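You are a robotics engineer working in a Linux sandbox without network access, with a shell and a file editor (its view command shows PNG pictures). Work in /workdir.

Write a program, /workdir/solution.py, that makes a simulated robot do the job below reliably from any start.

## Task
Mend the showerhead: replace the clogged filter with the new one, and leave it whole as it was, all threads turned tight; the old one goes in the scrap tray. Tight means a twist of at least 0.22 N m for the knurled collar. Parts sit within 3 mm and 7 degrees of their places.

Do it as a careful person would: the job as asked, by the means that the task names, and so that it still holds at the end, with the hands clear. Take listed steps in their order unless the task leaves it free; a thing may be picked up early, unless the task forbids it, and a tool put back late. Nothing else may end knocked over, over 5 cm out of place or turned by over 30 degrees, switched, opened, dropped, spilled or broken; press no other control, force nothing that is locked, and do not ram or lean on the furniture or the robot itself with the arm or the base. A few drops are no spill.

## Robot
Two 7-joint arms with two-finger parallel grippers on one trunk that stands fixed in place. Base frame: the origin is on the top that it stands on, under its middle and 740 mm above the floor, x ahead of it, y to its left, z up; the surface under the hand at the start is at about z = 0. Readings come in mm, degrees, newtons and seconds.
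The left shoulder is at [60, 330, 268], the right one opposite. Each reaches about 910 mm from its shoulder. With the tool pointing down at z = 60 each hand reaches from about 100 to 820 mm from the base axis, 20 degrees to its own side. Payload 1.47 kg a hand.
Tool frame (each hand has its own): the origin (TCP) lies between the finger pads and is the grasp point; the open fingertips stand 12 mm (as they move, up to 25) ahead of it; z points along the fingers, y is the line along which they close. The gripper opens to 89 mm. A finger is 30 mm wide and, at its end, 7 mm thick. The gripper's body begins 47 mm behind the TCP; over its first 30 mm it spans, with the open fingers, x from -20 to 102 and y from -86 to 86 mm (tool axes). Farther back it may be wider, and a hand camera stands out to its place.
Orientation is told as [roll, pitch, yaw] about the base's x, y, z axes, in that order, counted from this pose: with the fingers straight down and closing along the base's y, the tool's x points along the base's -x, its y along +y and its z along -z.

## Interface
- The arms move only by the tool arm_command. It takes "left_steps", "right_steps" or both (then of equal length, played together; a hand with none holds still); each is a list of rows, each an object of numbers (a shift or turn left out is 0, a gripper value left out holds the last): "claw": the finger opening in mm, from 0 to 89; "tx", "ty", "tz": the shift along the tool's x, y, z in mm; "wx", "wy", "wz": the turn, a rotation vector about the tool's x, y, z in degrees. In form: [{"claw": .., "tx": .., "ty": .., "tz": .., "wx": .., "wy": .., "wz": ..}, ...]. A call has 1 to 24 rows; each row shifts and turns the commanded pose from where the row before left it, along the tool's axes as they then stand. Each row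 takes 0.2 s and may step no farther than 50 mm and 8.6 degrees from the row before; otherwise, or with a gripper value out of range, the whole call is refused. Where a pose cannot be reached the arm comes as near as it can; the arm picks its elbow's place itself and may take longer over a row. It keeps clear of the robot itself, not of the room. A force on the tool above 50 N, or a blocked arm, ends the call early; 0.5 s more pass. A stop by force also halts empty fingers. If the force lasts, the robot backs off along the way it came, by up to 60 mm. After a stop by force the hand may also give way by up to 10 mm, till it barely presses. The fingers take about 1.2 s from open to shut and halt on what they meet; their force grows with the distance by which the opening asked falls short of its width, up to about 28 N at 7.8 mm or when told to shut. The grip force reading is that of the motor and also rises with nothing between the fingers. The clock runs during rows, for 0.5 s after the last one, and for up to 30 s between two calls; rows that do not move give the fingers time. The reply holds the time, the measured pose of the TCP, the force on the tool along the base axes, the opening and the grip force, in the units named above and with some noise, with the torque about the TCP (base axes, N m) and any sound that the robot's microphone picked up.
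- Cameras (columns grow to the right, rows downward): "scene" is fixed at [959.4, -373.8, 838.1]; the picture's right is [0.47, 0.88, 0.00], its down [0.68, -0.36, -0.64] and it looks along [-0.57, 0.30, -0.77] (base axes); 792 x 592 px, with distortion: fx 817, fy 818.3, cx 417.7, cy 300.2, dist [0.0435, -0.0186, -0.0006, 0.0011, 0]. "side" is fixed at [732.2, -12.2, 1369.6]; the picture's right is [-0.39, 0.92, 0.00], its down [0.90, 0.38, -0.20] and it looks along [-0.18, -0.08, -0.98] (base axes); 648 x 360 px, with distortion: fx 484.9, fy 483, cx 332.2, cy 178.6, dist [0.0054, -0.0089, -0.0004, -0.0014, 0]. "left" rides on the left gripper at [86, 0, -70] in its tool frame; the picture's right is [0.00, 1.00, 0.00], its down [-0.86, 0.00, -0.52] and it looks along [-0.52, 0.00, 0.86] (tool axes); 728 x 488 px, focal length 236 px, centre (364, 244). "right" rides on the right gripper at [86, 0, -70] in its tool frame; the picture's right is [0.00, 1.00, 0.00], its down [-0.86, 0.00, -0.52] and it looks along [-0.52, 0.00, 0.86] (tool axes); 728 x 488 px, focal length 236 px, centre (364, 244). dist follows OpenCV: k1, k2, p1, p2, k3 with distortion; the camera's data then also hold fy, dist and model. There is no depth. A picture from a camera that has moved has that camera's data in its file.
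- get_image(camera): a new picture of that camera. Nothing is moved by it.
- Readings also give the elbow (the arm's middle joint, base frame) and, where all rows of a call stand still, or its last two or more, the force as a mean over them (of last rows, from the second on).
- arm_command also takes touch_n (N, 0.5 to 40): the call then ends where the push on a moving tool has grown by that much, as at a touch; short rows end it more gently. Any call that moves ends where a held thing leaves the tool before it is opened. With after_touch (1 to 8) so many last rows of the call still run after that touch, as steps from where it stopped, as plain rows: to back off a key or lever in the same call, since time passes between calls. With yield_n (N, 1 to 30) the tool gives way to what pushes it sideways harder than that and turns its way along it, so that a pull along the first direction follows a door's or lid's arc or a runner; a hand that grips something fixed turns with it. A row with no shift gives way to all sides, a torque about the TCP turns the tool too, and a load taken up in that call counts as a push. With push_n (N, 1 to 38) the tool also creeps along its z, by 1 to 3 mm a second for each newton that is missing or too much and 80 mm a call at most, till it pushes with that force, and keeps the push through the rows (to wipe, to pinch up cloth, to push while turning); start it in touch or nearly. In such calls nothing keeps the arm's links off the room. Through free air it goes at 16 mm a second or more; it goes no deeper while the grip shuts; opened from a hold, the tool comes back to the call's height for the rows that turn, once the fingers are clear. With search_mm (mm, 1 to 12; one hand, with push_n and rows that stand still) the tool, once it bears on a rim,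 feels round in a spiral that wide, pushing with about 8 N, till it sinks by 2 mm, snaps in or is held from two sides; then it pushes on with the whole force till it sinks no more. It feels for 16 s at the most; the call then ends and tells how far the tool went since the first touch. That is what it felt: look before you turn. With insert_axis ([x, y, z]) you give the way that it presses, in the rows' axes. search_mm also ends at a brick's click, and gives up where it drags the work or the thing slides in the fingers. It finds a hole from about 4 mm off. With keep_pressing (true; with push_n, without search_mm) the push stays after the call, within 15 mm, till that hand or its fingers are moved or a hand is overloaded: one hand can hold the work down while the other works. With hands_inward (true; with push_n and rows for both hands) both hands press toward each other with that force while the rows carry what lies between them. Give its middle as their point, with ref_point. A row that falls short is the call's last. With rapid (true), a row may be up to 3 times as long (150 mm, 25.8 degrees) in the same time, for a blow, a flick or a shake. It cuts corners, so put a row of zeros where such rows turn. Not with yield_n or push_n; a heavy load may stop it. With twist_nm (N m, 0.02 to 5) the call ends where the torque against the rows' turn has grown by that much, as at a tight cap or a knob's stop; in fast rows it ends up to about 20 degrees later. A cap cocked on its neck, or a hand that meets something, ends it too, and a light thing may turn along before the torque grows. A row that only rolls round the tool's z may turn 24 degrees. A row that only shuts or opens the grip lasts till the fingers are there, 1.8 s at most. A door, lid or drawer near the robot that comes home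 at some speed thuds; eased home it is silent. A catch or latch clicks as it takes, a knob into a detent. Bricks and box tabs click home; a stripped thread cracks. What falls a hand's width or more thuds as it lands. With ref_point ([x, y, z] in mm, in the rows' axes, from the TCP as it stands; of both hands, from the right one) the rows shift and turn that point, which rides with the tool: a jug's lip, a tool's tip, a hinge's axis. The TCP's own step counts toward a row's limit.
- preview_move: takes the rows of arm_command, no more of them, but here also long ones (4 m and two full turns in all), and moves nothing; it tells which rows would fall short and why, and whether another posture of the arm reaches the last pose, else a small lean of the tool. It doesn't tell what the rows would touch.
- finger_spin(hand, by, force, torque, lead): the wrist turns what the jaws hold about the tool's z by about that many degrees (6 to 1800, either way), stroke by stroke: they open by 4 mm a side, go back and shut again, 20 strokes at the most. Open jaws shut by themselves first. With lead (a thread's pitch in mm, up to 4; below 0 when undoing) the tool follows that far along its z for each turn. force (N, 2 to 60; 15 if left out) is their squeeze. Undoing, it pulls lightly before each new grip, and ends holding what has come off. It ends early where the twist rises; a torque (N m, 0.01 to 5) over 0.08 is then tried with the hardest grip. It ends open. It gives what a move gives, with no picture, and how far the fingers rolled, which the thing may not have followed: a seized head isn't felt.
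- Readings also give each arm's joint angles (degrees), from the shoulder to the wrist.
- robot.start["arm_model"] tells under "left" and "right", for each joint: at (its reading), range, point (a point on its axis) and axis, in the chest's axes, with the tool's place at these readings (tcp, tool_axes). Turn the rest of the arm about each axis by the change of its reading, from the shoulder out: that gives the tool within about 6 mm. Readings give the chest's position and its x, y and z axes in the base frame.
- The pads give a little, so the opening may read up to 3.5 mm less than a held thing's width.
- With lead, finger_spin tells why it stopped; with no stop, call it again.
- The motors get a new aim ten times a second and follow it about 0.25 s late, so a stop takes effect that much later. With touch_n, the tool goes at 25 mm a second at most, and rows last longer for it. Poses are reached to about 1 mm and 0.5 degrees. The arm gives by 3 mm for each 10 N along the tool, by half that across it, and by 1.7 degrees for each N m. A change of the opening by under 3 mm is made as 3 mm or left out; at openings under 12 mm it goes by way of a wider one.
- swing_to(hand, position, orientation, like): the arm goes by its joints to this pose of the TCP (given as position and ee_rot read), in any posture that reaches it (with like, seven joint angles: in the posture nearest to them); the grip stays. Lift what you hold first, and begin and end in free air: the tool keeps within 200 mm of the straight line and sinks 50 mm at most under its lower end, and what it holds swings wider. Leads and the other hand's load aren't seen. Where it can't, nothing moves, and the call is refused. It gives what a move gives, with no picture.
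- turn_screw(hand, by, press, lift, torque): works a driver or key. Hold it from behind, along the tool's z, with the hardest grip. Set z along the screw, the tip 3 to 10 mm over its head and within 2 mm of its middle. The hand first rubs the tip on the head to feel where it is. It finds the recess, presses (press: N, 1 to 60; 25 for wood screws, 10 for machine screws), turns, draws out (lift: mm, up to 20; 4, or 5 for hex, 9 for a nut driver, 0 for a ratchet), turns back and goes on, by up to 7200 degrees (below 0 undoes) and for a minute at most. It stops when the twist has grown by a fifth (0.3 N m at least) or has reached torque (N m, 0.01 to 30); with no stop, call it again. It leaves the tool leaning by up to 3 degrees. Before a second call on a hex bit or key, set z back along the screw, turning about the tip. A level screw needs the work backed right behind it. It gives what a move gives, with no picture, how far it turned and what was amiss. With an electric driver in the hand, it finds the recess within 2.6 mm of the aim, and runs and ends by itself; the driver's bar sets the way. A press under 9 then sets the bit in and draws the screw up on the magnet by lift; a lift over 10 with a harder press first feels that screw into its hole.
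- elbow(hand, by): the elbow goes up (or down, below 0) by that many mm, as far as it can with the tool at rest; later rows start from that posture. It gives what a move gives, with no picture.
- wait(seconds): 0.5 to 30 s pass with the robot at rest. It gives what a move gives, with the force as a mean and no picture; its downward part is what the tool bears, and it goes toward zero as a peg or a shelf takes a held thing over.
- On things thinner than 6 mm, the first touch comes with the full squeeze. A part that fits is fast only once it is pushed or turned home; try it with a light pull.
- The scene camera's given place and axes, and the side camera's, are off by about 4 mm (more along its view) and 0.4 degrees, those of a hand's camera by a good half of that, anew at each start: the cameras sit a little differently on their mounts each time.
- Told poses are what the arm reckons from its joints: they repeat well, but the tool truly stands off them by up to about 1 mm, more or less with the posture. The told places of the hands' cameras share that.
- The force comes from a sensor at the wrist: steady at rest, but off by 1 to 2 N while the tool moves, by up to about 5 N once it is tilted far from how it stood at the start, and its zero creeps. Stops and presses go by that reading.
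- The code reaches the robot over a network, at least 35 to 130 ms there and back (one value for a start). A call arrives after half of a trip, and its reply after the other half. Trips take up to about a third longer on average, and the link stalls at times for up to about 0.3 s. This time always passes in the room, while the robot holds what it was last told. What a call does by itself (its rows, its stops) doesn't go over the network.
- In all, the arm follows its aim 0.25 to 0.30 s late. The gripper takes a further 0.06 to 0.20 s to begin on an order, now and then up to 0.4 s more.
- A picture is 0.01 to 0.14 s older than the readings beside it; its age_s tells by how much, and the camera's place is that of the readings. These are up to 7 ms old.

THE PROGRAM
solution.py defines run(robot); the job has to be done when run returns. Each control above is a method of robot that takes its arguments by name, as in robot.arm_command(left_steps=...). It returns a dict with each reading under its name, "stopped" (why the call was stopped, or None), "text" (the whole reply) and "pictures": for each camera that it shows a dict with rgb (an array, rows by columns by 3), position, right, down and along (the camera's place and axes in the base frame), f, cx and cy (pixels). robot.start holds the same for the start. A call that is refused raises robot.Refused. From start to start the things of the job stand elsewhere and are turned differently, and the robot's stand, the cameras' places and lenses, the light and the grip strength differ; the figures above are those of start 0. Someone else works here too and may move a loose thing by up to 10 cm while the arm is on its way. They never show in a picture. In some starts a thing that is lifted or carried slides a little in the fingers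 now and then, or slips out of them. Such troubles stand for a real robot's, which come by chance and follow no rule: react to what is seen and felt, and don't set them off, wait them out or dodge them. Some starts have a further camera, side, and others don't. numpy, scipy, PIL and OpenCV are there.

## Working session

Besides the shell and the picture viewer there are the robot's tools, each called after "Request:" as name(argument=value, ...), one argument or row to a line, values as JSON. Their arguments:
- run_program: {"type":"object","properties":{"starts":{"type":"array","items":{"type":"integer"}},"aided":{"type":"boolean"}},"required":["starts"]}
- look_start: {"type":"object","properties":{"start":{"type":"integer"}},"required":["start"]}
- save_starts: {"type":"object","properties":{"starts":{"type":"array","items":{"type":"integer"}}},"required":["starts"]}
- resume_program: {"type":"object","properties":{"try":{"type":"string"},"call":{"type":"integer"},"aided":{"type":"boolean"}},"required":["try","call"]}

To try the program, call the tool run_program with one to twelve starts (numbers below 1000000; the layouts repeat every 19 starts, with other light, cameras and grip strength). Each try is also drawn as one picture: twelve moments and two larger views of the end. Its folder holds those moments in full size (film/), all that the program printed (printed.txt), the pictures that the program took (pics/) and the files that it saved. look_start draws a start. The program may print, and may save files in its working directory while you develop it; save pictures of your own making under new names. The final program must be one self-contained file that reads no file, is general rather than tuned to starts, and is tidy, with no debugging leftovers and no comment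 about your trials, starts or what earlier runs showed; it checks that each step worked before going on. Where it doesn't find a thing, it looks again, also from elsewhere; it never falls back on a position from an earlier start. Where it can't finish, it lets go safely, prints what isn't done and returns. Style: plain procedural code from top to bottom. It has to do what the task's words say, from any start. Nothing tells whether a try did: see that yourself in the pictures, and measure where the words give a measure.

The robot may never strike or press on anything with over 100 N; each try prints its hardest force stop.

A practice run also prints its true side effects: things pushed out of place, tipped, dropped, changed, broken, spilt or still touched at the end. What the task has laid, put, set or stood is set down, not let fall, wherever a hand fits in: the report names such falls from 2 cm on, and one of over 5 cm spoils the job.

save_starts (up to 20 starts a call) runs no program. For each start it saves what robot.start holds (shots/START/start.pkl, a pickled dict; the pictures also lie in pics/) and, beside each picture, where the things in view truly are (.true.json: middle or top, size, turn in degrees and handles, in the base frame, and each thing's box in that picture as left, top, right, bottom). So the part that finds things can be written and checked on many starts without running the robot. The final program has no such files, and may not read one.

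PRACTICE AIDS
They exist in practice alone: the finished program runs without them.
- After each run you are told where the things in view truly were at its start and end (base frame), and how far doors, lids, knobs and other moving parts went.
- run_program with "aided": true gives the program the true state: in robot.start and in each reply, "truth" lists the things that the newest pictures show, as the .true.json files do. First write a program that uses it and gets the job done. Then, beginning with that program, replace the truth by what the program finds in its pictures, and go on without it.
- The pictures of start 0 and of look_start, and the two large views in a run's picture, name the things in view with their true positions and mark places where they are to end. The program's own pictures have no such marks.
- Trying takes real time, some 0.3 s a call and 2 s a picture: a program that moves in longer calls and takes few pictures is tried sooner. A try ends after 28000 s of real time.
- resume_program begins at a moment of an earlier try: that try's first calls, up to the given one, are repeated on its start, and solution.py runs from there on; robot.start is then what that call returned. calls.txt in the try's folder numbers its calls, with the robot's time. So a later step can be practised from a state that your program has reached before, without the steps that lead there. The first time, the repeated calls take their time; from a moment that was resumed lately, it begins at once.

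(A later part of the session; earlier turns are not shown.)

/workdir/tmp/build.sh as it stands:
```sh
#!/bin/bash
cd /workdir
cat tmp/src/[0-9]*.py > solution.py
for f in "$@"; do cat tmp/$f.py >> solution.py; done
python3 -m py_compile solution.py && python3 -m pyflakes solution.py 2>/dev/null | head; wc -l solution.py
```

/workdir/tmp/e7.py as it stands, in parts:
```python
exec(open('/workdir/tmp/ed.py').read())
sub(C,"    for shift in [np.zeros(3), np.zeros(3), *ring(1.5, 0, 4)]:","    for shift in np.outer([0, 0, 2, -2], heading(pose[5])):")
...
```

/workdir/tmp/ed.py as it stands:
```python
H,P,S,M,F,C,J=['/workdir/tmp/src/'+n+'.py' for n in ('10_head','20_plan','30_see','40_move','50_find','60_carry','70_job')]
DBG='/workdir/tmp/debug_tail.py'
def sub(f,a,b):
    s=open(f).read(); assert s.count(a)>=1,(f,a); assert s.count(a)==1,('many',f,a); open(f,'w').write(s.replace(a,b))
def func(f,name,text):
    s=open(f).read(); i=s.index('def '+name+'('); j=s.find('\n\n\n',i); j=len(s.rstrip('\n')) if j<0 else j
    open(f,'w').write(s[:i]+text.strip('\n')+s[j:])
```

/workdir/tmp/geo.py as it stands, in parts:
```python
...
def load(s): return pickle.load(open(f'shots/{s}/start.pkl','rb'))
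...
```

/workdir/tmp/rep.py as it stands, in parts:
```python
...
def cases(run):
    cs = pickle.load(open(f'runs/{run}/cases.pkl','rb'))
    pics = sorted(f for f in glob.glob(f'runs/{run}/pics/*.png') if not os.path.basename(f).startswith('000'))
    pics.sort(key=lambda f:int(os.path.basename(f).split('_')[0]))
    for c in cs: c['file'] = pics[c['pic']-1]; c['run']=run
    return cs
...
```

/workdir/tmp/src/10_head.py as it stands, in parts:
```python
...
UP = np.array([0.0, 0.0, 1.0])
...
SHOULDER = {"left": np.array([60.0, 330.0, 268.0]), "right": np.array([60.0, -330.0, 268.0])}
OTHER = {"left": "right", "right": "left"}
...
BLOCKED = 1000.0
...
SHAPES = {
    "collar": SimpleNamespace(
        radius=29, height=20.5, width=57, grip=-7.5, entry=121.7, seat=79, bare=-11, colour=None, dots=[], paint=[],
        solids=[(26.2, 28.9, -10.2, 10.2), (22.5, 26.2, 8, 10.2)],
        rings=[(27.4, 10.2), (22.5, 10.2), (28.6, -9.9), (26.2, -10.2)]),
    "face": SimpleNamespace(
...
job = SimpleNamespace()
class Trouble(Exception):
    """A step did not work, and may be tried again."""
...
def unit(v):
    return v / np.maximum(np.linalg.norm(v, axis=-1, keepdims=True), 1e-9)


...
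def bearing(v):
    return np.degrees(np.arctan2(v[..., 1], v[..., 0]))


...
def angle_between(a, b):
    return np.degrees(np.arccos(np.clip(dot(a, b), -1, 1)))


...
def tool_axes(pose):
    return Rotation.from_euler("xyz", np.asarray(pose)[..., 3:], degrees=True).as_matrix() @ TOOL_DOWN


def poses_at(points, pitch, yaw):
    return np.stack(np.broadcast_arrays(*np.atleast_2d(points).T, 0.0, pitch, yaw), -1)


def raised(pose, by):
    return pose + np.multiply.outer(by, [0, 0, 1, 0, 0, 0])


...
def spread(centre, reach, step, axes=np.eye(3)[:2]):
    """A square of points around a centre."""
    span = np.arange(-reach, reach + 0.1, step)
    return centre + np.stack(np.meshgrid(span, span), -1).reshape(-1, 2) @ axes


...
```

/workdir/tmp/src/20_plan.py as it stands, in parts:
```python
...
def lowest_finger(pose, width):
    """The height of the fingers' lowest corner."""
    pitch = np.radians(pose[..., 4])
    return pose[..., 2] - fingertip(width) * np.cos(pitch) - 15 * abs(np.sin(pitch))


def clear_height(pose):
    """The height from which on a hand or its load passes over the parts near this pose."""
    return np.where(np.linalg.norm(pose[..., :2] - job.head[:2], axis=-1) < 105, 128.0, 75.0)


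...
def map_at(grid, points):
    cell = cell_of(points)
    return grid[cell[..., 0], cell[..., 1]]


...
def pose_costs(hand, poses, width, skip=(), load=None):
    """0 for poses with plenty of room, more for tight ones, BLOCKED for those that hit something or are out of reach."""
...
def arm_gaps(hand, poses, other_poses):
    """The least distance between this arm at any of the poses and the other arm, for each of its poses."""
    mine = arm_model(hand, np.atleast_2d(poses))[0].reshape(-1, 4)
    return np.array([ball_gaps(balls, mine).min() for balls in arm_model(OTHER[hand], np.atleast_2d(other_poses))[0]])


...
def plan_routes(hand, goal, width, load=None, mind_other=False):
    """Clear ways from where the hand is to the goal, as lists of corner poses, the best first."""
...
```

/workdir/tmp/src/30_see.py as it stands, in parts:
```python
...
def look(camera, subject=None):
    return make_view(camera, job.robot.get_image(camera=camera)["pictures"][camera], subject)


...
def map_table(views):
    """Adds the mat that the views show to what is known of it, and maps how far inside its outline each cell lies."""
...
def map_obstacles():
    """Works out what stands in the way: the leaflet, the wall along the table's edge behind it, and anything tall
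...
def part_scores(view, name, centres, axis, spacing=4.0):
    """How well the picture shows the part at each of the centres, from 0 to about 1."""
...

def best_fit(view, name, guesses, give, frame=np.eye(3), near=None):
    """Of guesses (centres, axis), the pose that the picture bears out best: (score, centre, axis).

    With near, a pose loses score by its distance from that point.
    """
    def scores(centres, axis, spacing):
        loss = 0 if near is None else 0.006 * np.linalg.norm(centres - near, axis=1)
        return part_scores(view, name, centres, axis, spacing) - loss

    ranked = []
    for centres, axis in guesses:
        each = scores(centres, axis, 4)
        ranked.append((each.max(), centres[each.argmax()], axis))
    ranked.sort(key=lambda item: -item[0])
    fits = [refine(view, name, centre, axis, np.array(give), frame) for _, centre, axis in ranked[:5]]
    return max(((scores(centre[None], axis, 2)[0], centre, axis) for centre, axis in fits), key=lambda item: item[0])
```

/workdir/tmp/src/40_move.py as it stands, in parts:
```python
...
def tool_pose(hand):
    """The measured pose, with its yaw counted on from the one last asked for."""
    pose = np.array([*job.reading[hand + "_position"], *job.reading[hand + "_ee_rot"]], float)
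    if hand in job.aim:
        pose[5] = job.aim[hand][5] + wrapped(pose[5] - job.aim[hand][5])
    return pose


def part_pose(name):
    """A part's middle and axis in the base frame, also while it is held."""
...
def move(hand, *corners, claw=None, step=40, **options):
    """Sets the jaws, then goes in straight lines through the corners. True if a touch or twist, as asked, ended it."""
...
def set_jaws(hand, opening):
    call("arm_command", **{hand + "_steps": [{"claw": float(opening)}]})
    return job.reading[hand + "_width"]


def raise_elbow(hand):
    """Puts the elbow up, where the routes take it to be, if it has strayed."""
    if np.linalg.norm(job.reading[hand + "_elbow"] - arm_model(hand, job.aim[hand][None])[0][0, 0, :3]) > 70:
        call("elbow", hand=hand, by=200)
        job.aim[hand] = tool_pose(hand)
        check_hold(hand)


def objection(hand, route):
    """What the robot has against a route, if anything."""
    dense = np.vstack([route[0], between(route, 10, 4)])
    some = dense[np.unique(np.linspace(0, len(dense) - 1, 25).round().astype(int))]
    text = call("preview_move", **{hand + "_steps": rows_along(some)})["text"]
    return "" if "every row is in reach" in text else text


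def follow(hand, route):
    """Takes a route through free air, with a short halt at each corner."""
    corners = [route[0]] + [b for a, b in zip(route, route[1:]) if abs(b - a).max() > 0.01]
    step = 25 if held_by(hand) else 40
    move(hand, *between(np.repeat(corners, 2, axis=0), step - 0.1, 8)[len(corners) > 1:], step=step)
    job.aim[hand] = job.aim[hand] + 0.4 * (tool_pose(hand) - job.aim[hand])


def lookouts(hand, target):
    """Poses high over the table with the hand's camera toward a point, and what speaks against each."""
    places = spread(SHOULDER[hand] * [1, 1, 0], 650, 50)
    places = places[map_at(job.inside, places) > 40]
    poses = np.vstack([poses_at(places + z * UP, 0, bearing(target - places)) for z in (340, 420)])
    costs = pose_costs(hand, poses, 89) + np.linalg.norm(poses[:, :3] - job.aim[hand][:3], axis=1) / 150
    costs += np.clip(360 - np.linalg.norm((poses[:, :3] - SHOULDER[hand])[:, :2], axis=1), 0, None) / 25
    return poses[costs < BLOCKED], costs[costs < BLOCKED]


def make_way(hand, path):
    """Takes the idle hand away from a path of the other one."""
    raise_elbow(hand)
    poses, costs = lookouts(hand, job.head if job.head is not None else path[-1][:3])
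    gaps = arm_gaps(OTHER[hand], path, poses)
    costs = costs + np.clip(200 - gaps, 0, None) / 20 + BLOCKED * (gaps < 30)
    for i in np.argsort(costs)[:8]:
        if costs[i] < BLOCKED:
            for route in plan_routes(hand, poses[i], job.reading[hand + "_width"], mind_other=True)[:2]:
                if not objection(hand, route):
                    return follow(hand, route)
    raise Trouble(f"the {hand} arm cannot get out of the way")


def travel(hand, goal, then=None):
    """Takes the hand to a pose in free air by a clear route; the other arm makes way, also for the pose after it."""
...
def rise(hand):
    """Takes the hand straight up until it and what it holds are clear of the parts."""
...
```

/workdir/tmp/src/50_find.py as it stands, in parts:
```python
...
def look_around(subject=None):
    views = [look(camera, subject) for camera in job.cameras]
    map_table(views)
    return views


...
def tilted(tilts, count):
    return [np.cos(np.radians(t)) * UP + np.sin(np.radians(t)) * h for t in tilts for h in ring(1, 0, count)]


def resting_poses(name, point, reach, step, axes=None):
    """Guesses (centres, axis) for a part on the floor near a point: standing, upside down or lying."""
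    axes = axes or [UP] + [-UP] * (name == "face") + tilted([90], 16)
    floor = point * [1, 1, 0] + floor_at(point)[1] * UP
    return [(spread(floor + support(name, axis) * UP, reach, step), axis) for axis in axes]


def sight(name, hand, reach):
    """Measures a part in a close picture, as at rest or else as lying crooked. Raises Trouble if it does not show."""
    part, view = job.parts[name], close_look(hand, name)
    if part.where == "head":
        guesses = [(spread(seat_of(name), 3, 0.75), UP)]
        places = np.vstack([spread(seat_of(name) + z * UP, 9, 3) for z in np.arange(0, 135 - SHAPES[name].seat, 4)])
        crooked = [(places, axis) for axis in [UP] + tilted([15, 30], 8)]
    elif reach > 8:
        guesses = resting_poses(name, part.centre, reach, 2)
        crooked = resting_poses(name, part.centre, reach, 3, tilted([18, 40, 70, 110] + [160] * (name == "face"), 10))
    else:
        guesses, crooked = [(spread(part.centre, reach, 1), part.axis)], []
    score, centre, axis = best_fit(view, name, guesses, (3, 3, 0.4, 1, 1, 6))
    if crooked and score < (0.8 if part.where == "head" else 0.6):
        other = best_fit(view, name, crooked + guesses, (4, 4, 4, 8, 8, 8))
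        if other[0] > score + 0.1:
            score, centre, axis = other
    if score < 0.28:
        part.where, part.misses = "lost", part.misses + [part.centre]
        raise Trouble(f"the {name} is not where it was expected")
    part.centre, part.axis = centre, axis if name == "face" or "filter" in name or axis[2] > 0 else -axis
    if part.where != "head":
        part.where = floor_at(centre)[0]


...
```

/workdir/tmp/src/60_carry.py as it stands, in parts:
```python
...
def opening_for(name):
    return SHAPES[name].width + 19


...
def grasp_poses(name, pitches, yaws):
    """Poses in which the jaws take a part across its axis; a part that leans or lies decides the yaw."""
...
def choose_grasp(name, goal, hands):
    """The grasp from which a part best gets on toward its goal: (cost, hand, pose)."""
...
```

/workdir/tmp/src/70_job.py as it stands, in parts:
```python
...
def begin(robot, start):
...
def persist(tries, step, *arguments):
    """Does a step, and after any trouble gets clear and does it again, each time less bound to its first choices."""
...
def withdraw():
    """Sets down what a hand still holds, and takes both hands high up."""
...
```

View /workdir/runs/024_start8/film.png

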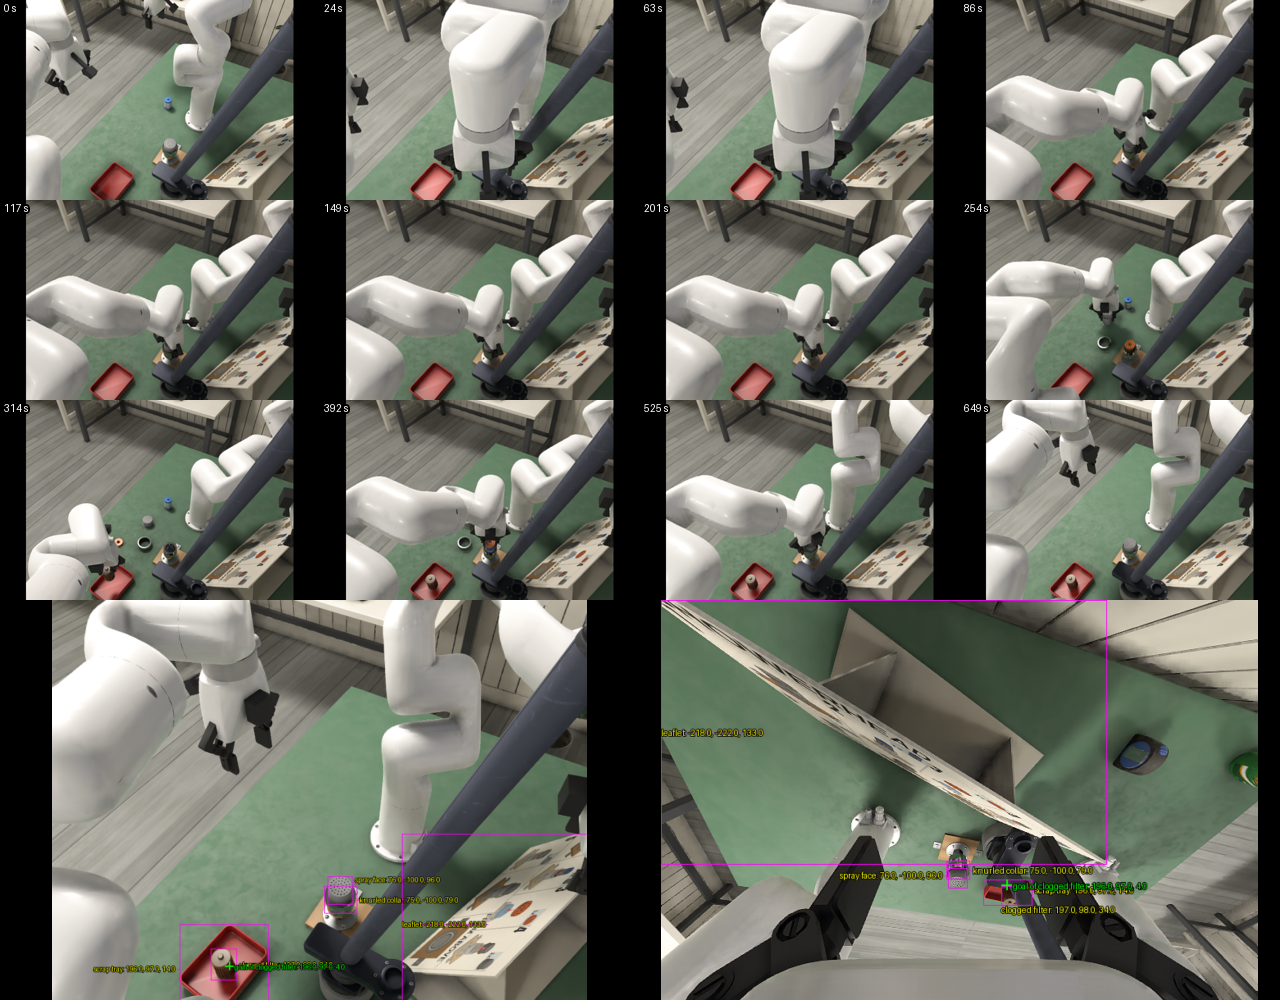

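```bash
cd /workdir; cat > /tmp/e.py <<'E'
exec(open('/workdir/tmp/ed.py').read())
func(M,"lookouts",'''
def lookouts(hand, target):
    """Poses high over the table with the hand's camera toward a point, and what speaks against each."""
    places = spread(SHOULDER[hand] * [1, 1, 0], 650, 50)
    places = places[map_at(job.inside, places) > -40]
    poses = np.vstack([poses_at(places + z * UP, 0, bearing(target - places)) for z in (340, 420)])
    costs = pose_costs(hand, poses, 89) + np.linalg.norm(poses[:, :3] - job.aim[hand][:3], axis=1) / 150
    costs += np.clip(360 - np.linalg.norm((poses[:, :3] - SHOULDER[hand])[:, :2], axis=1), 0, None) / 25
    costs += np.clip(60 - np.sign(SHOULDER[hand][1]) * poses[:, 1], 0, None) / 25
    return poses[costs < BLOCKED], costs[costs < BLOCKED]
''')
func(M,"make_way",'''
def make_way(hand, path):
    """Takes the idle hand away from a path of the other one, if there is a way."""
    raise_elbow(hand)
    poses, costs = lookouts(hand, job.head if job.head is not None else path[-1][:3])
    gaps = arm_gaps(OTHER[hand], path, poses)
    costs = costs + np.clip(200 - gaps, 0, None) / 20 + BLOCKED * (gaps < 30)
    for _ in range(6):
        if costs.min(initial=BLOCKED) < BLOCKED:
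            pose = poses[costs.argmin()]
            for route in plan_routes(hand, pose, job.reading[hand + "_width"], mind_other=True)[:2]:
                if not objection(hand, route):
                    return follow(hand, route)
            costs += 20 * (np.linalg.norm((poses - pose)[:, :2], axis=1) < 120)
''')
sub(S,'''def best_fit(view, name, guesses, give, frame=np.eye(3), near=None):
    """Of guesses (centres, axis), the pose that the picture bears out best: (score, centre, axis).

    With near, a pose loses score by its distance from that point.
    """
    def scores(centres, axis, spacing):
        loss = 0 if near is None else 0.006 * np.linalg.norm(centres - near, axis=1)
        return part_scores(view, name, centres, axis, spacing) - loss
''','''def best_fit(view, name, guesses, give, frame=np.eye(3), near=None):
    """Of guesses (centres, axis), the pose that the picture bears out best: (score, centre, axis).

    A pose loses a little by turning the part over and, with near, by its distance from that point.
    """
    def scores(centres, axis, spacing):
        loss = 0 if near is None else 0.006 * np.linalg.norm(centres - near, axis=1)
        return part_scores(view, name, centres, axis, spacing) - loss - 0.04 * (axis @ known < -0.5)

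    known = part_pose(name)[1]''')
sub(F,'''    axes = axes or [UP] + [-UP] * (name == "face") + tilted([90], 16)''','''    axes = axes or [UP] + [-UP] * (name in ("face", "collar")) + tilted([90], 16)''')
sub(F,'''        crooked = resting_poses(name, part.centre, reach, 3, tilted([18, 40, 70, 110] + [160] * (name == "face"), 10))
    else:
        guesses, crooked = [(spread(part.centre, reach, 1), part.axis)], []
''','''        crooked = resting_poses(name, part.centre, reach, 3, tilted([18, 40, 70, 110, 160], 10))
    else:
        guesses, crooked = [(spread(part.centre, reach, 1), way * part.axis) for way in (1, -1)], []
''')
sub(F,'''axis if name == "face" or "filter" in name or axis[2] > 0 else -axis''','''-axis if name == "disc" and axis[2] < 0 else axis''')
func(C,"pick",'''
def confirm(name, hand, reach):
    """Measures a part anew, and raises Trouble if it lies too differently for the grasp that was chosen."""
    part = job.parts[name]
    centre, axis = part.centre, part.axis
    sight(name, hand, reach)
    if np.linalg.norm(part.centre - centre) > 15 or angle_between(part.axis, axis) > 25:
        raise Trouble(f"the {name} lies otherwise than was thought")


def pick(name, goal):
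    """Takes a part: looks at it from above, goes down around it, looks again, shuts the jaws and lifts it."""
    part, opening = job.parts[name], opening_for(name)
    _, hand, pose = choose_grasp(name, goal, [job.hand] if part.where == "head" else SHOULDER)
    if hand is None:
        map_table([look(camera) for camera in job.cameras])
        map_obstacles()
        raise Trouble(f"there is no room to take the {name}")
    set_jaws(hand, opening)
    travel(hand, raised(pose, max(clear_height(pose) - lowest_finger(pose, opening), 40)), pose)
    confirm(name, hand, 24)
    for _ in range(3):
        pose = grasp_poses(name, pose[4], pose[5:])[0]
        if job.aim[hand][2] > pose[2] + 20:
            move(hand, raised(pose, job.aim[hand][2] - pose[2]))
        if move(hand, pose, step=5, touch_n=5):
            if job.aim[hand][2] > pose[2] + 3:
                raise Trouble(f"the fingers met something on the way to the {name}")
            move(hand, raised(job.aim[hand], 1))
        if part.where != "head":
            confirm(name, hand, 8)
        if np.linalg.norm((grasp_poses(name, pose[4], pose[5:])[0] - tool_pose(hand))[:2]) < 2.5:
            break
    else:
        raise Trouble(f"the {name} does not stay between the jaws")
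    pose = tool_pose(hand)
    centre, axis = (part.centre - pose[:3]) @ tool_axes(pose), part.axis @ tool_axes(pose)
    width = set_jaws(hand, 0)
    if not -4 < width - SHAPES[name].width < 7:
        set_jaws(hand, opening)
        raise Trouble(f"the jaws did not shut on the {name}")
    part.where, part.hand, part.width, part.yaw = "hand", hand, width, pose[5]
    part.centre, part.axis = centre * [1, 0, 1], unit(axis * [1, 0, 1])
    rise(hand)
''')
E
python3 /tmp/e.py; grep -n "known" -A3 tmp/src/30_see.py | sed -n 1,40p
```

```text
24:    """Pixel coordinates of points, and whether each is in the picture with nothing known in front of it."""
25-    pixels, depth = project(view, points)
26-    return pixels, (depth > 20) & (sample(view.nearness, pixels) * depth < 1) & (sample(view.frame, pixels) > 0.99)
27-
--
202:    """Adds the mat that the views show to what is known of it, and maps how far inside its outline each cell lies."""
203-    job.mat |= top_view(views, "mat", 0, (200, 0), 1100)[1] > 0.6
204-    mat = 1 - grown(1 - job.mat.astype(np.uint8), 8)
205-    labels = cv2.connectedComponents(grown(mat, 40))[1]
--
214:    that may stand where neither mat nor a known thing was seen."""
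215-    heights = stand_heights()
216-    if job.leaflet is not None:
217-        across, back = in_axes_of(job.leaflet, job.cells)
--
367:        return part_scores(view, name, centres, axis, spacing) - loss - 0.04 * (axis @ known < -0.5)
368-
369:    known = part_pose(name)[1]
370-    ranked = []
371-    for centres, axis in guesses:
372-        each = scores(centres, axis, 4)
```

```bash
cd /workdir; cat > tmp/mk_resume.py <<'E'
# usage: mk_resume.py RUN PIC yaw0 yaw1 'python statements'
import sys,pickle,base64,zlib
run,pic=sys.argv[1],int(sys.argv[2])
c=[c for c in pickle.load(open(f'runs/{run}/cases.pkl','rb')) if c['pic']==pic][0]
st={k:v for k,v in c['state'].items() if k not in('reading','aim')}
b=base64.b64encode(zlib.compress(pickle.dumps(st))).decode()
open('tmp/resume_tail.py','w').write(f'''
import base64 as _b, zlib as _z
def _run(robot):
    start = dict(robot.wait(seconds=0.5)); start["pictures"] = {{}}
    for cam in ("scene", "left", "right", "side"):
        try: start["pictures"][cam] = robot.get_image(camera=cam)["pictures"][cam]
        except robot.Refused: pass
    begin(robot, start)
    vars(job).update(_pickle.loads(_z.decompress(_b.b64decode("{b}"))))
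    job.yaws = np.array([{sys.argv[3]}, {sys.argv[4]}], float)
    look_around(); map_obstacles()
    {sys.argv[5] if len(sys.argv)>5 else 'pass'}
    try: persist(12, put_together)
    except GiveUp as e: print("Stopped", e)
    withdraw()
''')
E
grep -E "hand (left|right)" runs/024_start10/printed.txt | head -2; python3 tmp/mk_resume.py 024_start10 52 -200 -80; tmp/build.sh debug_tail resume_tail
```

```text
   hand right [160. 280.] [100.0, 340.0]
1651 solution.py
```

Request:
resume_program(
  try="024_start10",
  call=243,
  aided=true,
)

```text
start 10: the program ran to its end; ended at 888 s after 258 calls; force stops 0; side effects: none; picture: runs/025_start10/film.png
truly, at the start (base frame, mm): new filter middle [194.0, -194.0, 30.0], turned -49.0 degrees; spray face middle [400.0, -75.0, 96.0], turned 0.0 degrees; knurled collar middle [400.0, -75.0, 79.0], turned 0.0 degrees; scrap tray top [649.0, -135.0, 4.0], turned -5.0 degrees; leaflet middle [347.0, 99.0, 133.0], turned -2.0 degrees; scrap tray middle [649.0, -135.0, 14.0], turned -5.0 degrees
truly, at the end (base frame, mm): spray face middle [399.0, -76.0, 96.0], turned -3.0 degrees; knurled collar middle [400.0, -75.0, 79.0], turned 132.0 degrees; clogged filter middle [651.0, -135.0, 34.0], turned 0.0 degrees; scrap tray top [649.0, -135.0, 4.0], turned -5.0 degrees; tape measure middle [681.0, 295.0, 33.0], turned 87.0 degrees; scrap tray middle [649.0, -135.0, 14.0], turned -5.0 degrees; small spray bottle trigger middle [911.0, 345.0, 180.0], turned to -0.0 degrees (shut 0.0, open 20.0); leaflet middle [347.0, 99.0, 133.0], turned -2.0 degrees; small spray bottle middle [940.0, 335.0, 112.0], turned -20.0 degrees
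truly, parts that move: small spray bottle trigger turns from 0 (shut) to 20 (open) degrees: -0 at the start, -0 to -0 on the way, -0 at the end
ght [c186 p43 t722] collar right [0.66] table [344.4, -112.1, 10.2] [-0.0, -0.0, 1.0] TRUE [346.0, -112.0, 15.0] tilt 11 yaw 124.0
      move [c189 p43 t730] False [344.5, -112.4, 26.6, 0.1, -15.0, -290.2] goal [344.1, -112.8, 27.3, 0.0, -15.0, -290.0] F [0.1, -0.2, 0.6] T [0.01, 0.02, 0.0] w 76.4 
   sight [c191 p44 t731] collar right [0.51] table [344.5, -109.4, 10.2] [-0.01, -0.01, 1.0] TRUE [346.0, -112.0, 15.0] tilt 11 yaw 124.0
   travel [c195 p44 t741] right [358.0, -82.0, 155.0, 0.0, -14.0, -170.0] off [-0.1, -0.0, -0.3, 0.0, -0.1, -0.2] j [-77.0, 1.0, 113.0, 129.0, 6.0, 65.0, 24.0] elb 4
   grip  [c197 p45 t742] collar [0.21, 0.42] in hand [2.2, -0.4, 14.4] -6.0 change [0.9, -0.4, -2.1] -> [356.7, -82.1, 139.6] TRUE [358.0, -83.0, 140.0] tilt 9 yaw -116.0
Trouble: the collar has turned in the fingers.
   travel [c200 p45 t749] right [400.0, -29.0, 153.0, 0.0, -6.0, -270.0] off [-0.1, -0.0, 0.1, -0.1, -0.1, 0.0] j [-86.0, 0.0, 125.0, 132.0, 6.0, 45.0, 126.0] elb 1
   grip  [c202 p46 t750] collar [0.53, 0.56] in hand [2.3, 0.1, 15.1] -6.0 change [0.1, 0.5, 0.7] -> [399.4, -30.1, 137.8] TRUE [399.0, -31.0, 139.0] tilt 5 yaw 145.0
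   sight [c204 p47 t752] face right [0.7, 0.74] head [400.0, -74.5, 96.3] [0.0, -0.0, 1.0] TRUE [400.0, -75.0, 96.0] tilt 0 yaw -3.0
      move [c206 p47 t761] True [399.9, -74.1, 99.6, 0.1, -5.9, -270.2] goal [400.1, -74.3, 96.2, 0.0, -6.0, -270.2] F [0.1, -0.2, -0.1] T [0.04, 0.03, 0.0] w 58.4 [399.8, -74.9, 84.4]
   sight [c209 p48 t763] collar right [0.71, 0.71] head [400.3, -75.8, 85.2] [-0.0, -0.0, 1.0] TRUE [400.0, -75.0, 85.0] tilt 0 yaw 144.0
   travel [c214 p48 t774] right [400.0, -75.0, 154.0, 0.0, 0.0, -80.0] off [-0.2, 0.0, -0.0, -0.2, -0.1, 0.1] j [-54.0, 32.0, 97.0, 131.0, -37.0, 60.0, -35.0] elb 158
      move [c215 p48 t777] False [400.2, -74.7, 99.6, -0.3, 0.0, -80.0] goal [400.0, -75.1, 98.9, 0.0, 0.0, -80.0] F [0.3, -0.3, 0.3] T [0.04, 0.05, 0.0] w 68.5 
      move [c245 p48 t872] True [400.0, -74.9, 93.0, 0.2, -0.2, -86.3] goal [400.0, -75.1, 91.3, 0.0, 0.0, -200.0] F [-0.1, 0.0, 0.2] T [0.28, -0.17, -0.26] w 56.0 
   down True [0.46] 79 [399.5 -75.   87.3] TRUE [400.0, -75.0, 79.0] tilt 0 yaw 132.0 TRUE [399.0, -76.0, 96.0] tilt 0 yaw -3.0
The collar is tightened with 0.50 N m.
== [c256 p49 t883] get_clear [] cpu 90
   travel [c258 p49 t888] right [560.0, -130.0, 340.0, 0.0, 0.0, 161.0] off [0.3, 0.8, -0.1, 0.1, -0.1, 0.3] j [-24.0, 21.0, 58.0, 82.0, -18.0, 87.0, 52.0] elb 63
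END [c258 p49 t888] cpu 91
```

```bash
cd /workdir; cut -c1-230 runs/025_start10/printed.txt | head -90
```

```text
== [c9 p8 t434] put_together [] cpu 3
   travel [c12 p8 t439] right [412.0, -188.0, 92.0, 0.0, 0.0, -50.0] off [-0.4, -0.3, -0.0, -0.1, -0.1, -0.1] j [17.0, -4.0, 5.0, 146.0, 0.0, 37.0, -108.0] elb 2
   sight [c14 p9 t440] collar right [0.71] table [411.8, -193.4, 10.3] [0.0, -0.0, -1.0] TRUE [412.0, -194.0, 10.0] tilt 180 yaw -112.0
Trouble: the collar lies otherwise than was thought.
   travel [c17 p9 t448] right [418.0, -201.0, 97.0, 0.0, 58.0, -50.0] off [0.1, -0.4, 0.2, 0.3, 0.0, 0.4] j [1.0, 26.0, -5.0, 116.0, 40.0, 88.0, -155.0] elb 10
   sight [c19 p10 t449] collar right [0.82] table [411.2, -191.6, 10.3] [0.0, -0.0, 1.0] TRUE [412.0, -194.0, 10.0] tilt 180 yaw -112.0
Trouble: the collar lies otherwise than was thought.
   travel [c22 p10 t455] right [411.0, -192.0, 92.0, 0.0, 0.0, -125.0] off [-0.2, -0.3, -0.2, 0.0, 0.2, 0.0] j [-0.0, -4.0, 22.0, 147.0, 3.0, 37.0, -36.0] elb 8
   sight [c24 p11 t456] collar right [0.8] table [412.2, -193.1, 10.2] [-0.0, -0.0, -1.0] TRUE [412.0, -194.0, 10.0] tilt 180 yaw -112.0
Trouble: the collar lies otherwise than was thought.
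   travel [c28 p11 t466] right [419.0, -201.0, 97.0, 0.0, 58.0, -50.0] off [-0.1, -0.2, 0.0, -0.2, 0.1, -0.2] j [2.0, 26.0, -6.0, 116.0, 40.0, 88.0, -155.0] elb 10
   sight [c30 p12 t467] collar right [0.83] table [412.2, -193.6, 10.4] [-0.0, 0.0, -1.0] TRUE [412.0, -194.0, 10.0] tilt 180 yaw -112.0
      move [c32 p12 t472] False [418.7, -201.1, 26.6, -0.4, 58.1, -50.5] goal [418.8, -201.4, 27.0, 0.0, 58.0, -50.1] F [-0.6, -0.1, 0.2] T [0.01, -0.06, -0.07] w 76.4 
   sight [c34 p13 t474] collar right [0.77] table [412.5, -193.8, 10.7] [-0.01, 0.01, -1.0] TRUE [412.0, -194.0, 10.0] tilt 180 yaw -112.0
   travel [c38 p13 t482] right [270.0, -135.0, 113.0, 0.0, -33.0, -50.0] off [0.1, 0.4, -0.1, -0.1, 0.0, 0.1] j [14.0, -23.0, 51.0, 156.0, -16.0, 52.0, -58.0] elb 91
   grip  [c40 p14 t483] collar [0.8, 0.8] in hand [-8.3, -0.2, 16.5] -122.6 change [0.3, -0.2, -0.1] -> [279.7, -146.3, 103.6] TRUE [281.0, -147.0, 103.0] tilt 89 yaw -141.0
      move [c42 p14 t489] True [269.9, -133.5, 38.6, -0.2, -32.4, -50.3] goal [269.6, -134.5, 28.2, 0.0, -32.6, -50.5] F [-0.1, 0.5, 1.2] T [0.06, 0.06, -0.03] w 58.0 [279.9, -145.8, 29.2]
   sight [c45 p15 t491] collar right [0.82] table [277.6, -149.3, 29.0] [0.67, -0.74, -0.0] TRUE [278.0, -150.0, 29.0] tilt 90 yaw -140.0
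   travel [c50 p15 t503] right [285.0, -157.0, 97.0, 0.0, 58.0, -48.0] off [-0.1, 0.0, 0.0, 0.5, -0.2, 0.3] j [32.0, 8.0, -27.0, 145.0, 46.0, 79.0, -160.0] elb 17
   sight [c52 p16 t504] collar right [0.32, 0.28] table [275.3, -151.4, 28.9] [0.67, -0.75, -0.01] TRUE [278.0, -150.0, 29.0] tilt 90 yaw -140.0
      move [c54 p16 t511] False [282.5, -159.4, 34.9, 0.6, 58.0, -47.5] goal [282.4, -159.3, 35.5, 0.0, 58.0, -48.2] F [-0.5, 0.0, 0.0] T [0.02, -0.04, -0.05] w 76.0 
   sight [c56 p17 t512] collar right [0.52] table [278.2, -149.7, 28.9] [0.64, -0.77, 0.0] TRUE [278.0, -150.0, 29.0] tilt 90 yaw -140.0
      move [c57 p17 t513] False [284.8, -157.7, 35.0, 0.4, 58.0, -49.8] goal [285.0, -157.8, 35.5, 0.0, 58.0, -50.3] F [-0.6, -0.2, -0.1] T [0.04, -0.05, -0.08] w 76.0 
   sight [c59 p18 t514] collar right [0.5] table [278.0, -149.9, 29.0] [0.64, -0.77, 0.0] TRUE [278.0, -150.0, 29.0] tilt 90 yaw -140.0
   travel [c63 p18 t523] right [434.0, -94.0, 154.0, 0.0, -32.0, -30.0] off [-0.3, -0.0, 0.1, 0.1, -0.1, -0.1] j [33.0, -4.0, 10.0, 139.0, -45.0, 44.0, -73.0] elb 3
   grip  [c65 p19 t524] collar [0.6, 0.72] in hand [2.9, 0.0, 13.9] -39.9 change [2.6, 0.0, 1.8] -> [437.5, -96.9, 140.9] TRUE [440.0, -98.0, 144.0] tilt 0 yaw -139.0
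Trouble: the collar has turned in the fingers.
   travel [c68 p19 t531] right [456.0, -205.0, 111.0, 0.0, 50.0, -50.0] off [0.2, -0.4, 0.3, 0.2, -0.0, 0.1] j [12.0, 25.0, -16.0, 111.0, 40.0, 87.0, -153.0] elb 28
   grip  [c70 p20 t532] collar [0.7, 0.7] in hand [3.7, -1.7, 12.8] -39.9 change [0.8, -1.7, -1.0] -> [447.0, -196.7, 105.6] TRUE [450.0, -198.0, 103.0] tilt 82 yaw -143.0
      move [c72 p20 t537] True [455.3, -204.3, 38.0, 0.3, 50.1, -49.6] goal [456.0, -204.6, 25.6, 0.0, 50.1, -49.8] F [-0.6, -0.3, 0.6] T [0.03, -0.03, -0.04] w 56.8 [446.1, -196.1, 32.6]
   sight [c75 p21 t540] collar right [0.37, 0.42] table [470.5, -183.6, 28.9] [-0.41, 0.91, 0.0] 
   travel [c79 p21 t549] right [472.0, -187.0, 95.0, 0.0, 15.0, -66.0] off [-0.3, 0.2, -0.1, -0.1, -0.1, -0.0] j [27.0, 8.0, -13.0, 132.0, 23.0, 46.0, -118.0] elb 9
   sight [c81 p22 t550] collar right [0.31, 0.45] table [467.7, -208.6, 24.5] [-0.29, 0.59, 0.75] 
Trouble: the collar lies otherwise than was thought.
   travel [c86 p22 t564] right [467.0, -208.0, 95.0, 0.0, 15.0, -244.0] off [0.2, -0.2, -0.3, -0.1, 0.0, 0.0] j [27.0, 4.0, -6.0, 138.0, -23.0, 40.0, 104.0] elb 1
   sight [c88 p23 t565] collar right [0.79] table [468.6, -231.2, 10.3] [-0.01, 0.01, -1.0] 
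Trouble: the collar lies otherwise than was thought.
   travel [c92 p23 t574] right [472.0, -232.0, 97.0, 0.0, -40.0, -185.0] off [0.2, -0.2, 0.0, -0.1, -0.1, 0.0] j [14.0, 33.0, -7.0, 96.0, 12.0, 91.0, 8.0] elb 15
   sight [c94 p24 t575] collar right [0.74] table [469.7, -231.1, 10.2] [-0.0, -0.0, -1.0] 
      move [c96 p24 t580] False [473.2, -230.9, 28.5, -0.2, -40.2, -184.8] goal [473.2, -231.4, 28.8, 0.0, -40.0, -184.8] F [0.2, 0.1, -0.1] T [0.0, 0.03, 0.01] w 76.0 
   sight [c98 p25 t581] collar right [0.68] table [477.5, -222.7, 10.4] [0.01, 0.0, -1.0] 
      move [c99 p25 t583] False [480.8, -223.0, 29.0, -0.2, -40.1, -184.8] goal [481.1, -223.0, 29.0, 0.0, -40.0, -184.8] F [-0.1, -0.3, -0.1] T [0.05, -0.02, -0.02] w 76.0 
   sight [c101 p26 t584] collar right [0.69] table [470.0, -231.0, 10.2] [0.01, 0.0, -1.0] 
      move [c102 p26 t586] False [473.0, -231.5, 28.6, -0.2, -40.1, -184.9] goal [473.6, -231.3, 28.7, 0.0, -40.0, -184.8] F [-0.1, 0.0, -0.5] T [0.02, 0.03, 0.0] w 76.0 
   sight [c104 p27 t587] collar right [0.69] table [477.0, -222.9, 10.3] [0.01, 0.01, -1.0] 
Trouble: the collar does not stay between the jaws.
   make_way right [610.0, -330.0, 340.0, -0.0, 0.0, -230.0] j [13.0, 16.0, -16.0, 80.0, 4.0, 86.0, 48.0] elb [187.1, -314.8, 537.1]
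   travel [c111 p27 t601] left [467.0, -225.0, 97.0, 0.0, 58.0, -170.0] off [-0.2, 0.1, 0.2, 0.1, 0.0, 0.1] j [65.0, 48.0, 4.0, 82.0, -74.0, 64.0, 123.0] elb 9
   sight [c113 p28 t602] collar left [0.8] table [471.3, -230.3, 10.3] [-0.0, -0.01, -1.0] 
      move [c115 p28 t607] False [461.7, -231.8, 26.5, 0.2, 58.0, -169.7] goal [461.2, -232.1, 26.8, 0.0, 58.0, -169.8] F [1.0, -0.2, 1.3] T [-0.02, 0.24, 0.05] w 76.0 
   sight [c117 p29 t608] collar left [0.86] table [471.4, -230.7, 10.4] [0.01, -0.0, -1.0] 
   travel [c121 p29 t618] left [280.0, -140.0, 113.0, 0.0, -33.0, -270.0] off [0.0, -0.3, 0.1, 0.1, -0.0, -0.1] j [45.0, 49.0, 39.0, 73.0, -33.0, 101.0, -4.0] elb 76
   grip  [c123 p30 t619] collar [0.85, 0.86] in hand [-8.5, 0.5, 16.9] -122.5 change [0.2, 0.5, -0.0] -> [279.9, -123.5, 104.1] TRUE [280.0, -123.0, 106.0] tilt 89 yaw -179.0
      move [c125 p30 t625] True [280.3, -139.7, 35.8, 0.0, -32.6, -269.6] goal [280.0, -139.6, 28.5, 0.0, -32.6, -269.7] F [-0.7, 0.0, 1.7] T [-0.04, -0.03, -0.02] w 56.4 [279.7, -123.4, 26.1]
   sight [c128 p31 t627] collar left [0.73] table [285.2, -121.3, 28.6] [-0.05, -1.0, -0.0] TRUE [286.0, -123.0, 29.0] tilt 90 yaw -180.0
   travel [c133 p31 t636] left [285.0, -129.0, 97.0, 0.0, -40.0, -273.0] off [0.2, -0.1, -0.1, 0.1, 0.1, -0.1] j [61.0, 50.0, 16.0, 68.0, -23.0, 102.0, -14.0] elb 29
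   sight [c135 p32 t637] collar left [0.63] table [285.3, -122.9, 28.9] [-0.0, 1.0, 0.0] TRUE [286.0, -123.0, 29.0] tilt 90 yaw -180.0
Trouble: the collar lies otherwise than was thought.
      preview: right hand would fall short: row 19 (row 19: the arm would meet the other arm; short by 10.0 mm and 2.0 degrees; no clear posture reaches the last pose from here; it does with the tool turned by [0.0, 13.0, -8.0] de
   make_way left [610.0, 180.0, 340.0, -0.0, -0.0, -129.0] j [24.0, 20.0, -12.0, 73.0, 4.0, 88.0, 63.0] elb [200.2, 279.1, 524.9]
   travel [c142 p32 t654] right [285.0, -117.0, 97.0, 0.0, -30.0, -450.0] off [-0.3, 0.2, -0.2, 0.1, -0.1, 0.1] j [39.0, 2.0, 16.0, 139.0, -19.0, 66.0, -23.0] elb 2
   sight [c144 p33 t654] collar right [0.71] table [285.5, -121.9, 29.0] [-0.0, 1.0, 0.01] TRUE [286.0, -123.0, 29.0] tilt 90 yaw -180.0
      move [c146 p33 t660] False [285.8, -116.3, 39.0, 0.1, -30.1, -90.0] goal [285.5, -115.7, 39.7, 0.0, -30.0, -450.0] F [0.5, -0.1, 0.4] T [0.06, 0.06, -0.03] w 76.0 
   sight [c148 p34 t661] collar right [0.64] table [285.7, -121.6, 29.2] [-0.01, 1.0, -0.0] TRUE [286.0, -123.0, 29.0] tilt 90 yaw -180.0
   travel [c153 p34 t672] right [321.0, -187.0, 99.0, 0.0, 60.0, -230.0] off [0.0, -0.1, -0.4, 0.1, -0.1, 0.1] j [-30.0, -26.0, 96.0, 154.0, -35.0, 55.0, 140.0] elb 134
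   grip  [c155 p35 t673] collar [0.76, 0.75] in hand [0.6, -0.0, 11.7] 60.0 change [0.1, -0.0, 0.2] -> [328.2, -195.3, 92.7] TRUE [328.0, -196.0, 92.0] tilt 0 yaw 92.0
      move [c157 p35 t679] True [321.3, -187.6, 23.9, 0.0, 59.9, -230.0] goal [321.4, -187.2, 14.2, 0.0, 60.0, -230.0] F [0.5, 0.4, 1.7] T [0.1, 0.11, -0.07] w 57.3 [328.0, -195.6, 18.6]
   sight [c160 p36 t681] collar right [0.74] table [327.4, -192.9, 10.5] [0.0, -0.01, 1.0] TRUE [328.0, -193.0, 10.0] tilt 0 yaw 91.0
   travel [c165 p36 t689] right [327.0, -193.0, 92.0, 0.0, 0.0, -245.0] off [-0.0, 0.3, -0.0, 0.0, 0.2, 0.0] j [-80.0, 62.0, 106.0, 156.0, -64.0, 71.0, 140.0] elb 294
   sight [c167 p37 t690] collar right [0.76] table [327.7, -193.3, 10.3] [0.0, -0.01, 1.0] TRUE [328.0, -193.0, 10.0] tilt 0 yaw 91.0
      move [c169 p37 t696] False [327.8, -192.8, 24.8, -0.2, -0.3, -245.0] goal [327.7, -193.3, 24.2, 0.0, 0.0, -245.0] F [-0.1, 0.2, 0.3] T [-0.02, -0.01, 0.0] w 76.4 
   sight [c171 p38 t697] collar right [0.85] table [327.9, -193.5, 10.4] [0.0, -0.01, 1.0] TRUE [328.0, -193.0, 10.0] tilt 0 yaw 91.0
      extra: arm_command {'heard': 'thud'}
Trouble: the collar slipped out of the fingers.
   spot [c181 p42 t708] collar 0.47 ([343.0, -113.0, 10.2], [0.0, 0.0, 1.0])
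   travel [c184 p42 t720] right [343.0, -114.0, 148.0, 0.0, -15.0, -290.0] off [-0.1, 0.3, 0.2, 0.1, 0.1, 0.2] j [-123.0, 26.0, 155.0, 158.0, -3.0, 33.0, 145.0] elb 55
   sight [c186 p43 t722] collar right [0.66] table [344.4, -112.1, 10.2] [-0.0, -0.0, 1.0] TRUE [346.0, -112.0, 15.0] tilt 11 yaw 124.0
      move [c189 p43 t730] False [344.5, -112.4, 26.6, 0.1, -15.0, -290.2] goal [344.1, -112.8, 27.3, 0.0, -15.0, -290.0] F [0.1, -0.2, 0.6] T [0.01, 0.02, 0.0] w 76.4 
   sight [c191 p44 t731] collar right [0.51] table [344.5, -109.4, 10.2] [-0.01, -0.01, 1.0] TRUE [346.0, -112.0, 15.0] tilt 11 yaw 124.0
   travel [c195 p44 t741] right [358.0, -82.0, 155.0, 0.0, -14.0, -170.0] off [-0.1, -0.0, -0.3, 0.0, -0.1, -0.2] j [-77.0, 1.0, 113.0, 129.0, 6.0, 65.0, 24.0] elb 4
   grip  [c197 p45 t742] collar [0.21, 0.42] in hand [2.2, -0.4, 14.4] -6.0 change [0.9, -0.4, -2.1] -> [356.7, -82.1, 139.6] TRUE [358.0, -83.0, 140.0] tilt 9 yaw -116.0
Trouble: the collar has turned in the fingers.
   travel [c200 p45 t749] right [400.0, -29.0, 153.0, 0.0, -6.0, -270.0] off [-0.1, -0.0, 0.1, -0.1, -0.1, 0.0] j [-86.0, 0.0, 125.0, 132.0, 6.0, 45.0, 126.0] elb 1
   grip  [c202 p46 t750] collar [0.53, 0.56] in hand [2.3, 0.1, 15.1] -6.0 change [0.1, 0.5, 0.7] -> [399.4, -30.1, 137.8] TRUE [399.0, -31.0, 139.0] tilt 5 yaw 145.0
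   sight [c204 p47 t752] face right [0.7, 0.74] head [400.0, -74.5, 96.3] [0.0, -0.0, 1.0] TRUE [400.0, -75.0, 96.0] tilt 0 yaw -3.0
      move [c206 p47 t761] True [399.9, -74.1, 99.6, 0.1, -5.9, -270.2] goal [400.1, -74.3, 96.2, 0.0, -6.0, -270.2] F [0.1, -0.2, -0.1] T [0.04, 0.03, 0.0] w 58.4 [399.8, -74.9, 84.4]
   sight [c209 p48 t763] collar right [0.71, 0.71] head [400.3, -75.8, 85.2] [-0.0, -0.0, 1.0] TRUE [400.0, -75.0, 85.0] tilt 0 yaw 144.0
   travel [c214 p48 t774] right [400.0, -75.0, 154.0, 0.0, 0.0, -80.0] off [-0.2, 0.0, -0.0, -0.2, -0.1, 0.1] j [-54.0, 32.0, 97.0, 131.0, -37.0, 60.0, -35.0] elb 158
      move [c215 p48 t777] False [400.2, -74.7, 99.6, -0.3, 0.0, -80.0] goal [400.0, -75.1, 98.9, 0.0, 0.0, -80.0] F [0.3, -0.3, 0.3] T [0.04, 0.05, 0.0] w 68.5 
      move [c245 p48 t872] True [400.0, -74.9, 93.0, 0.2, -0.2, -86.3] goal [400.0, -75.1, 91.3, 0.0, 0.0, -200.0] F [-0.1, 0.0, 0.2] T [0.28, -0.17, -0.26] w 56.0 
```

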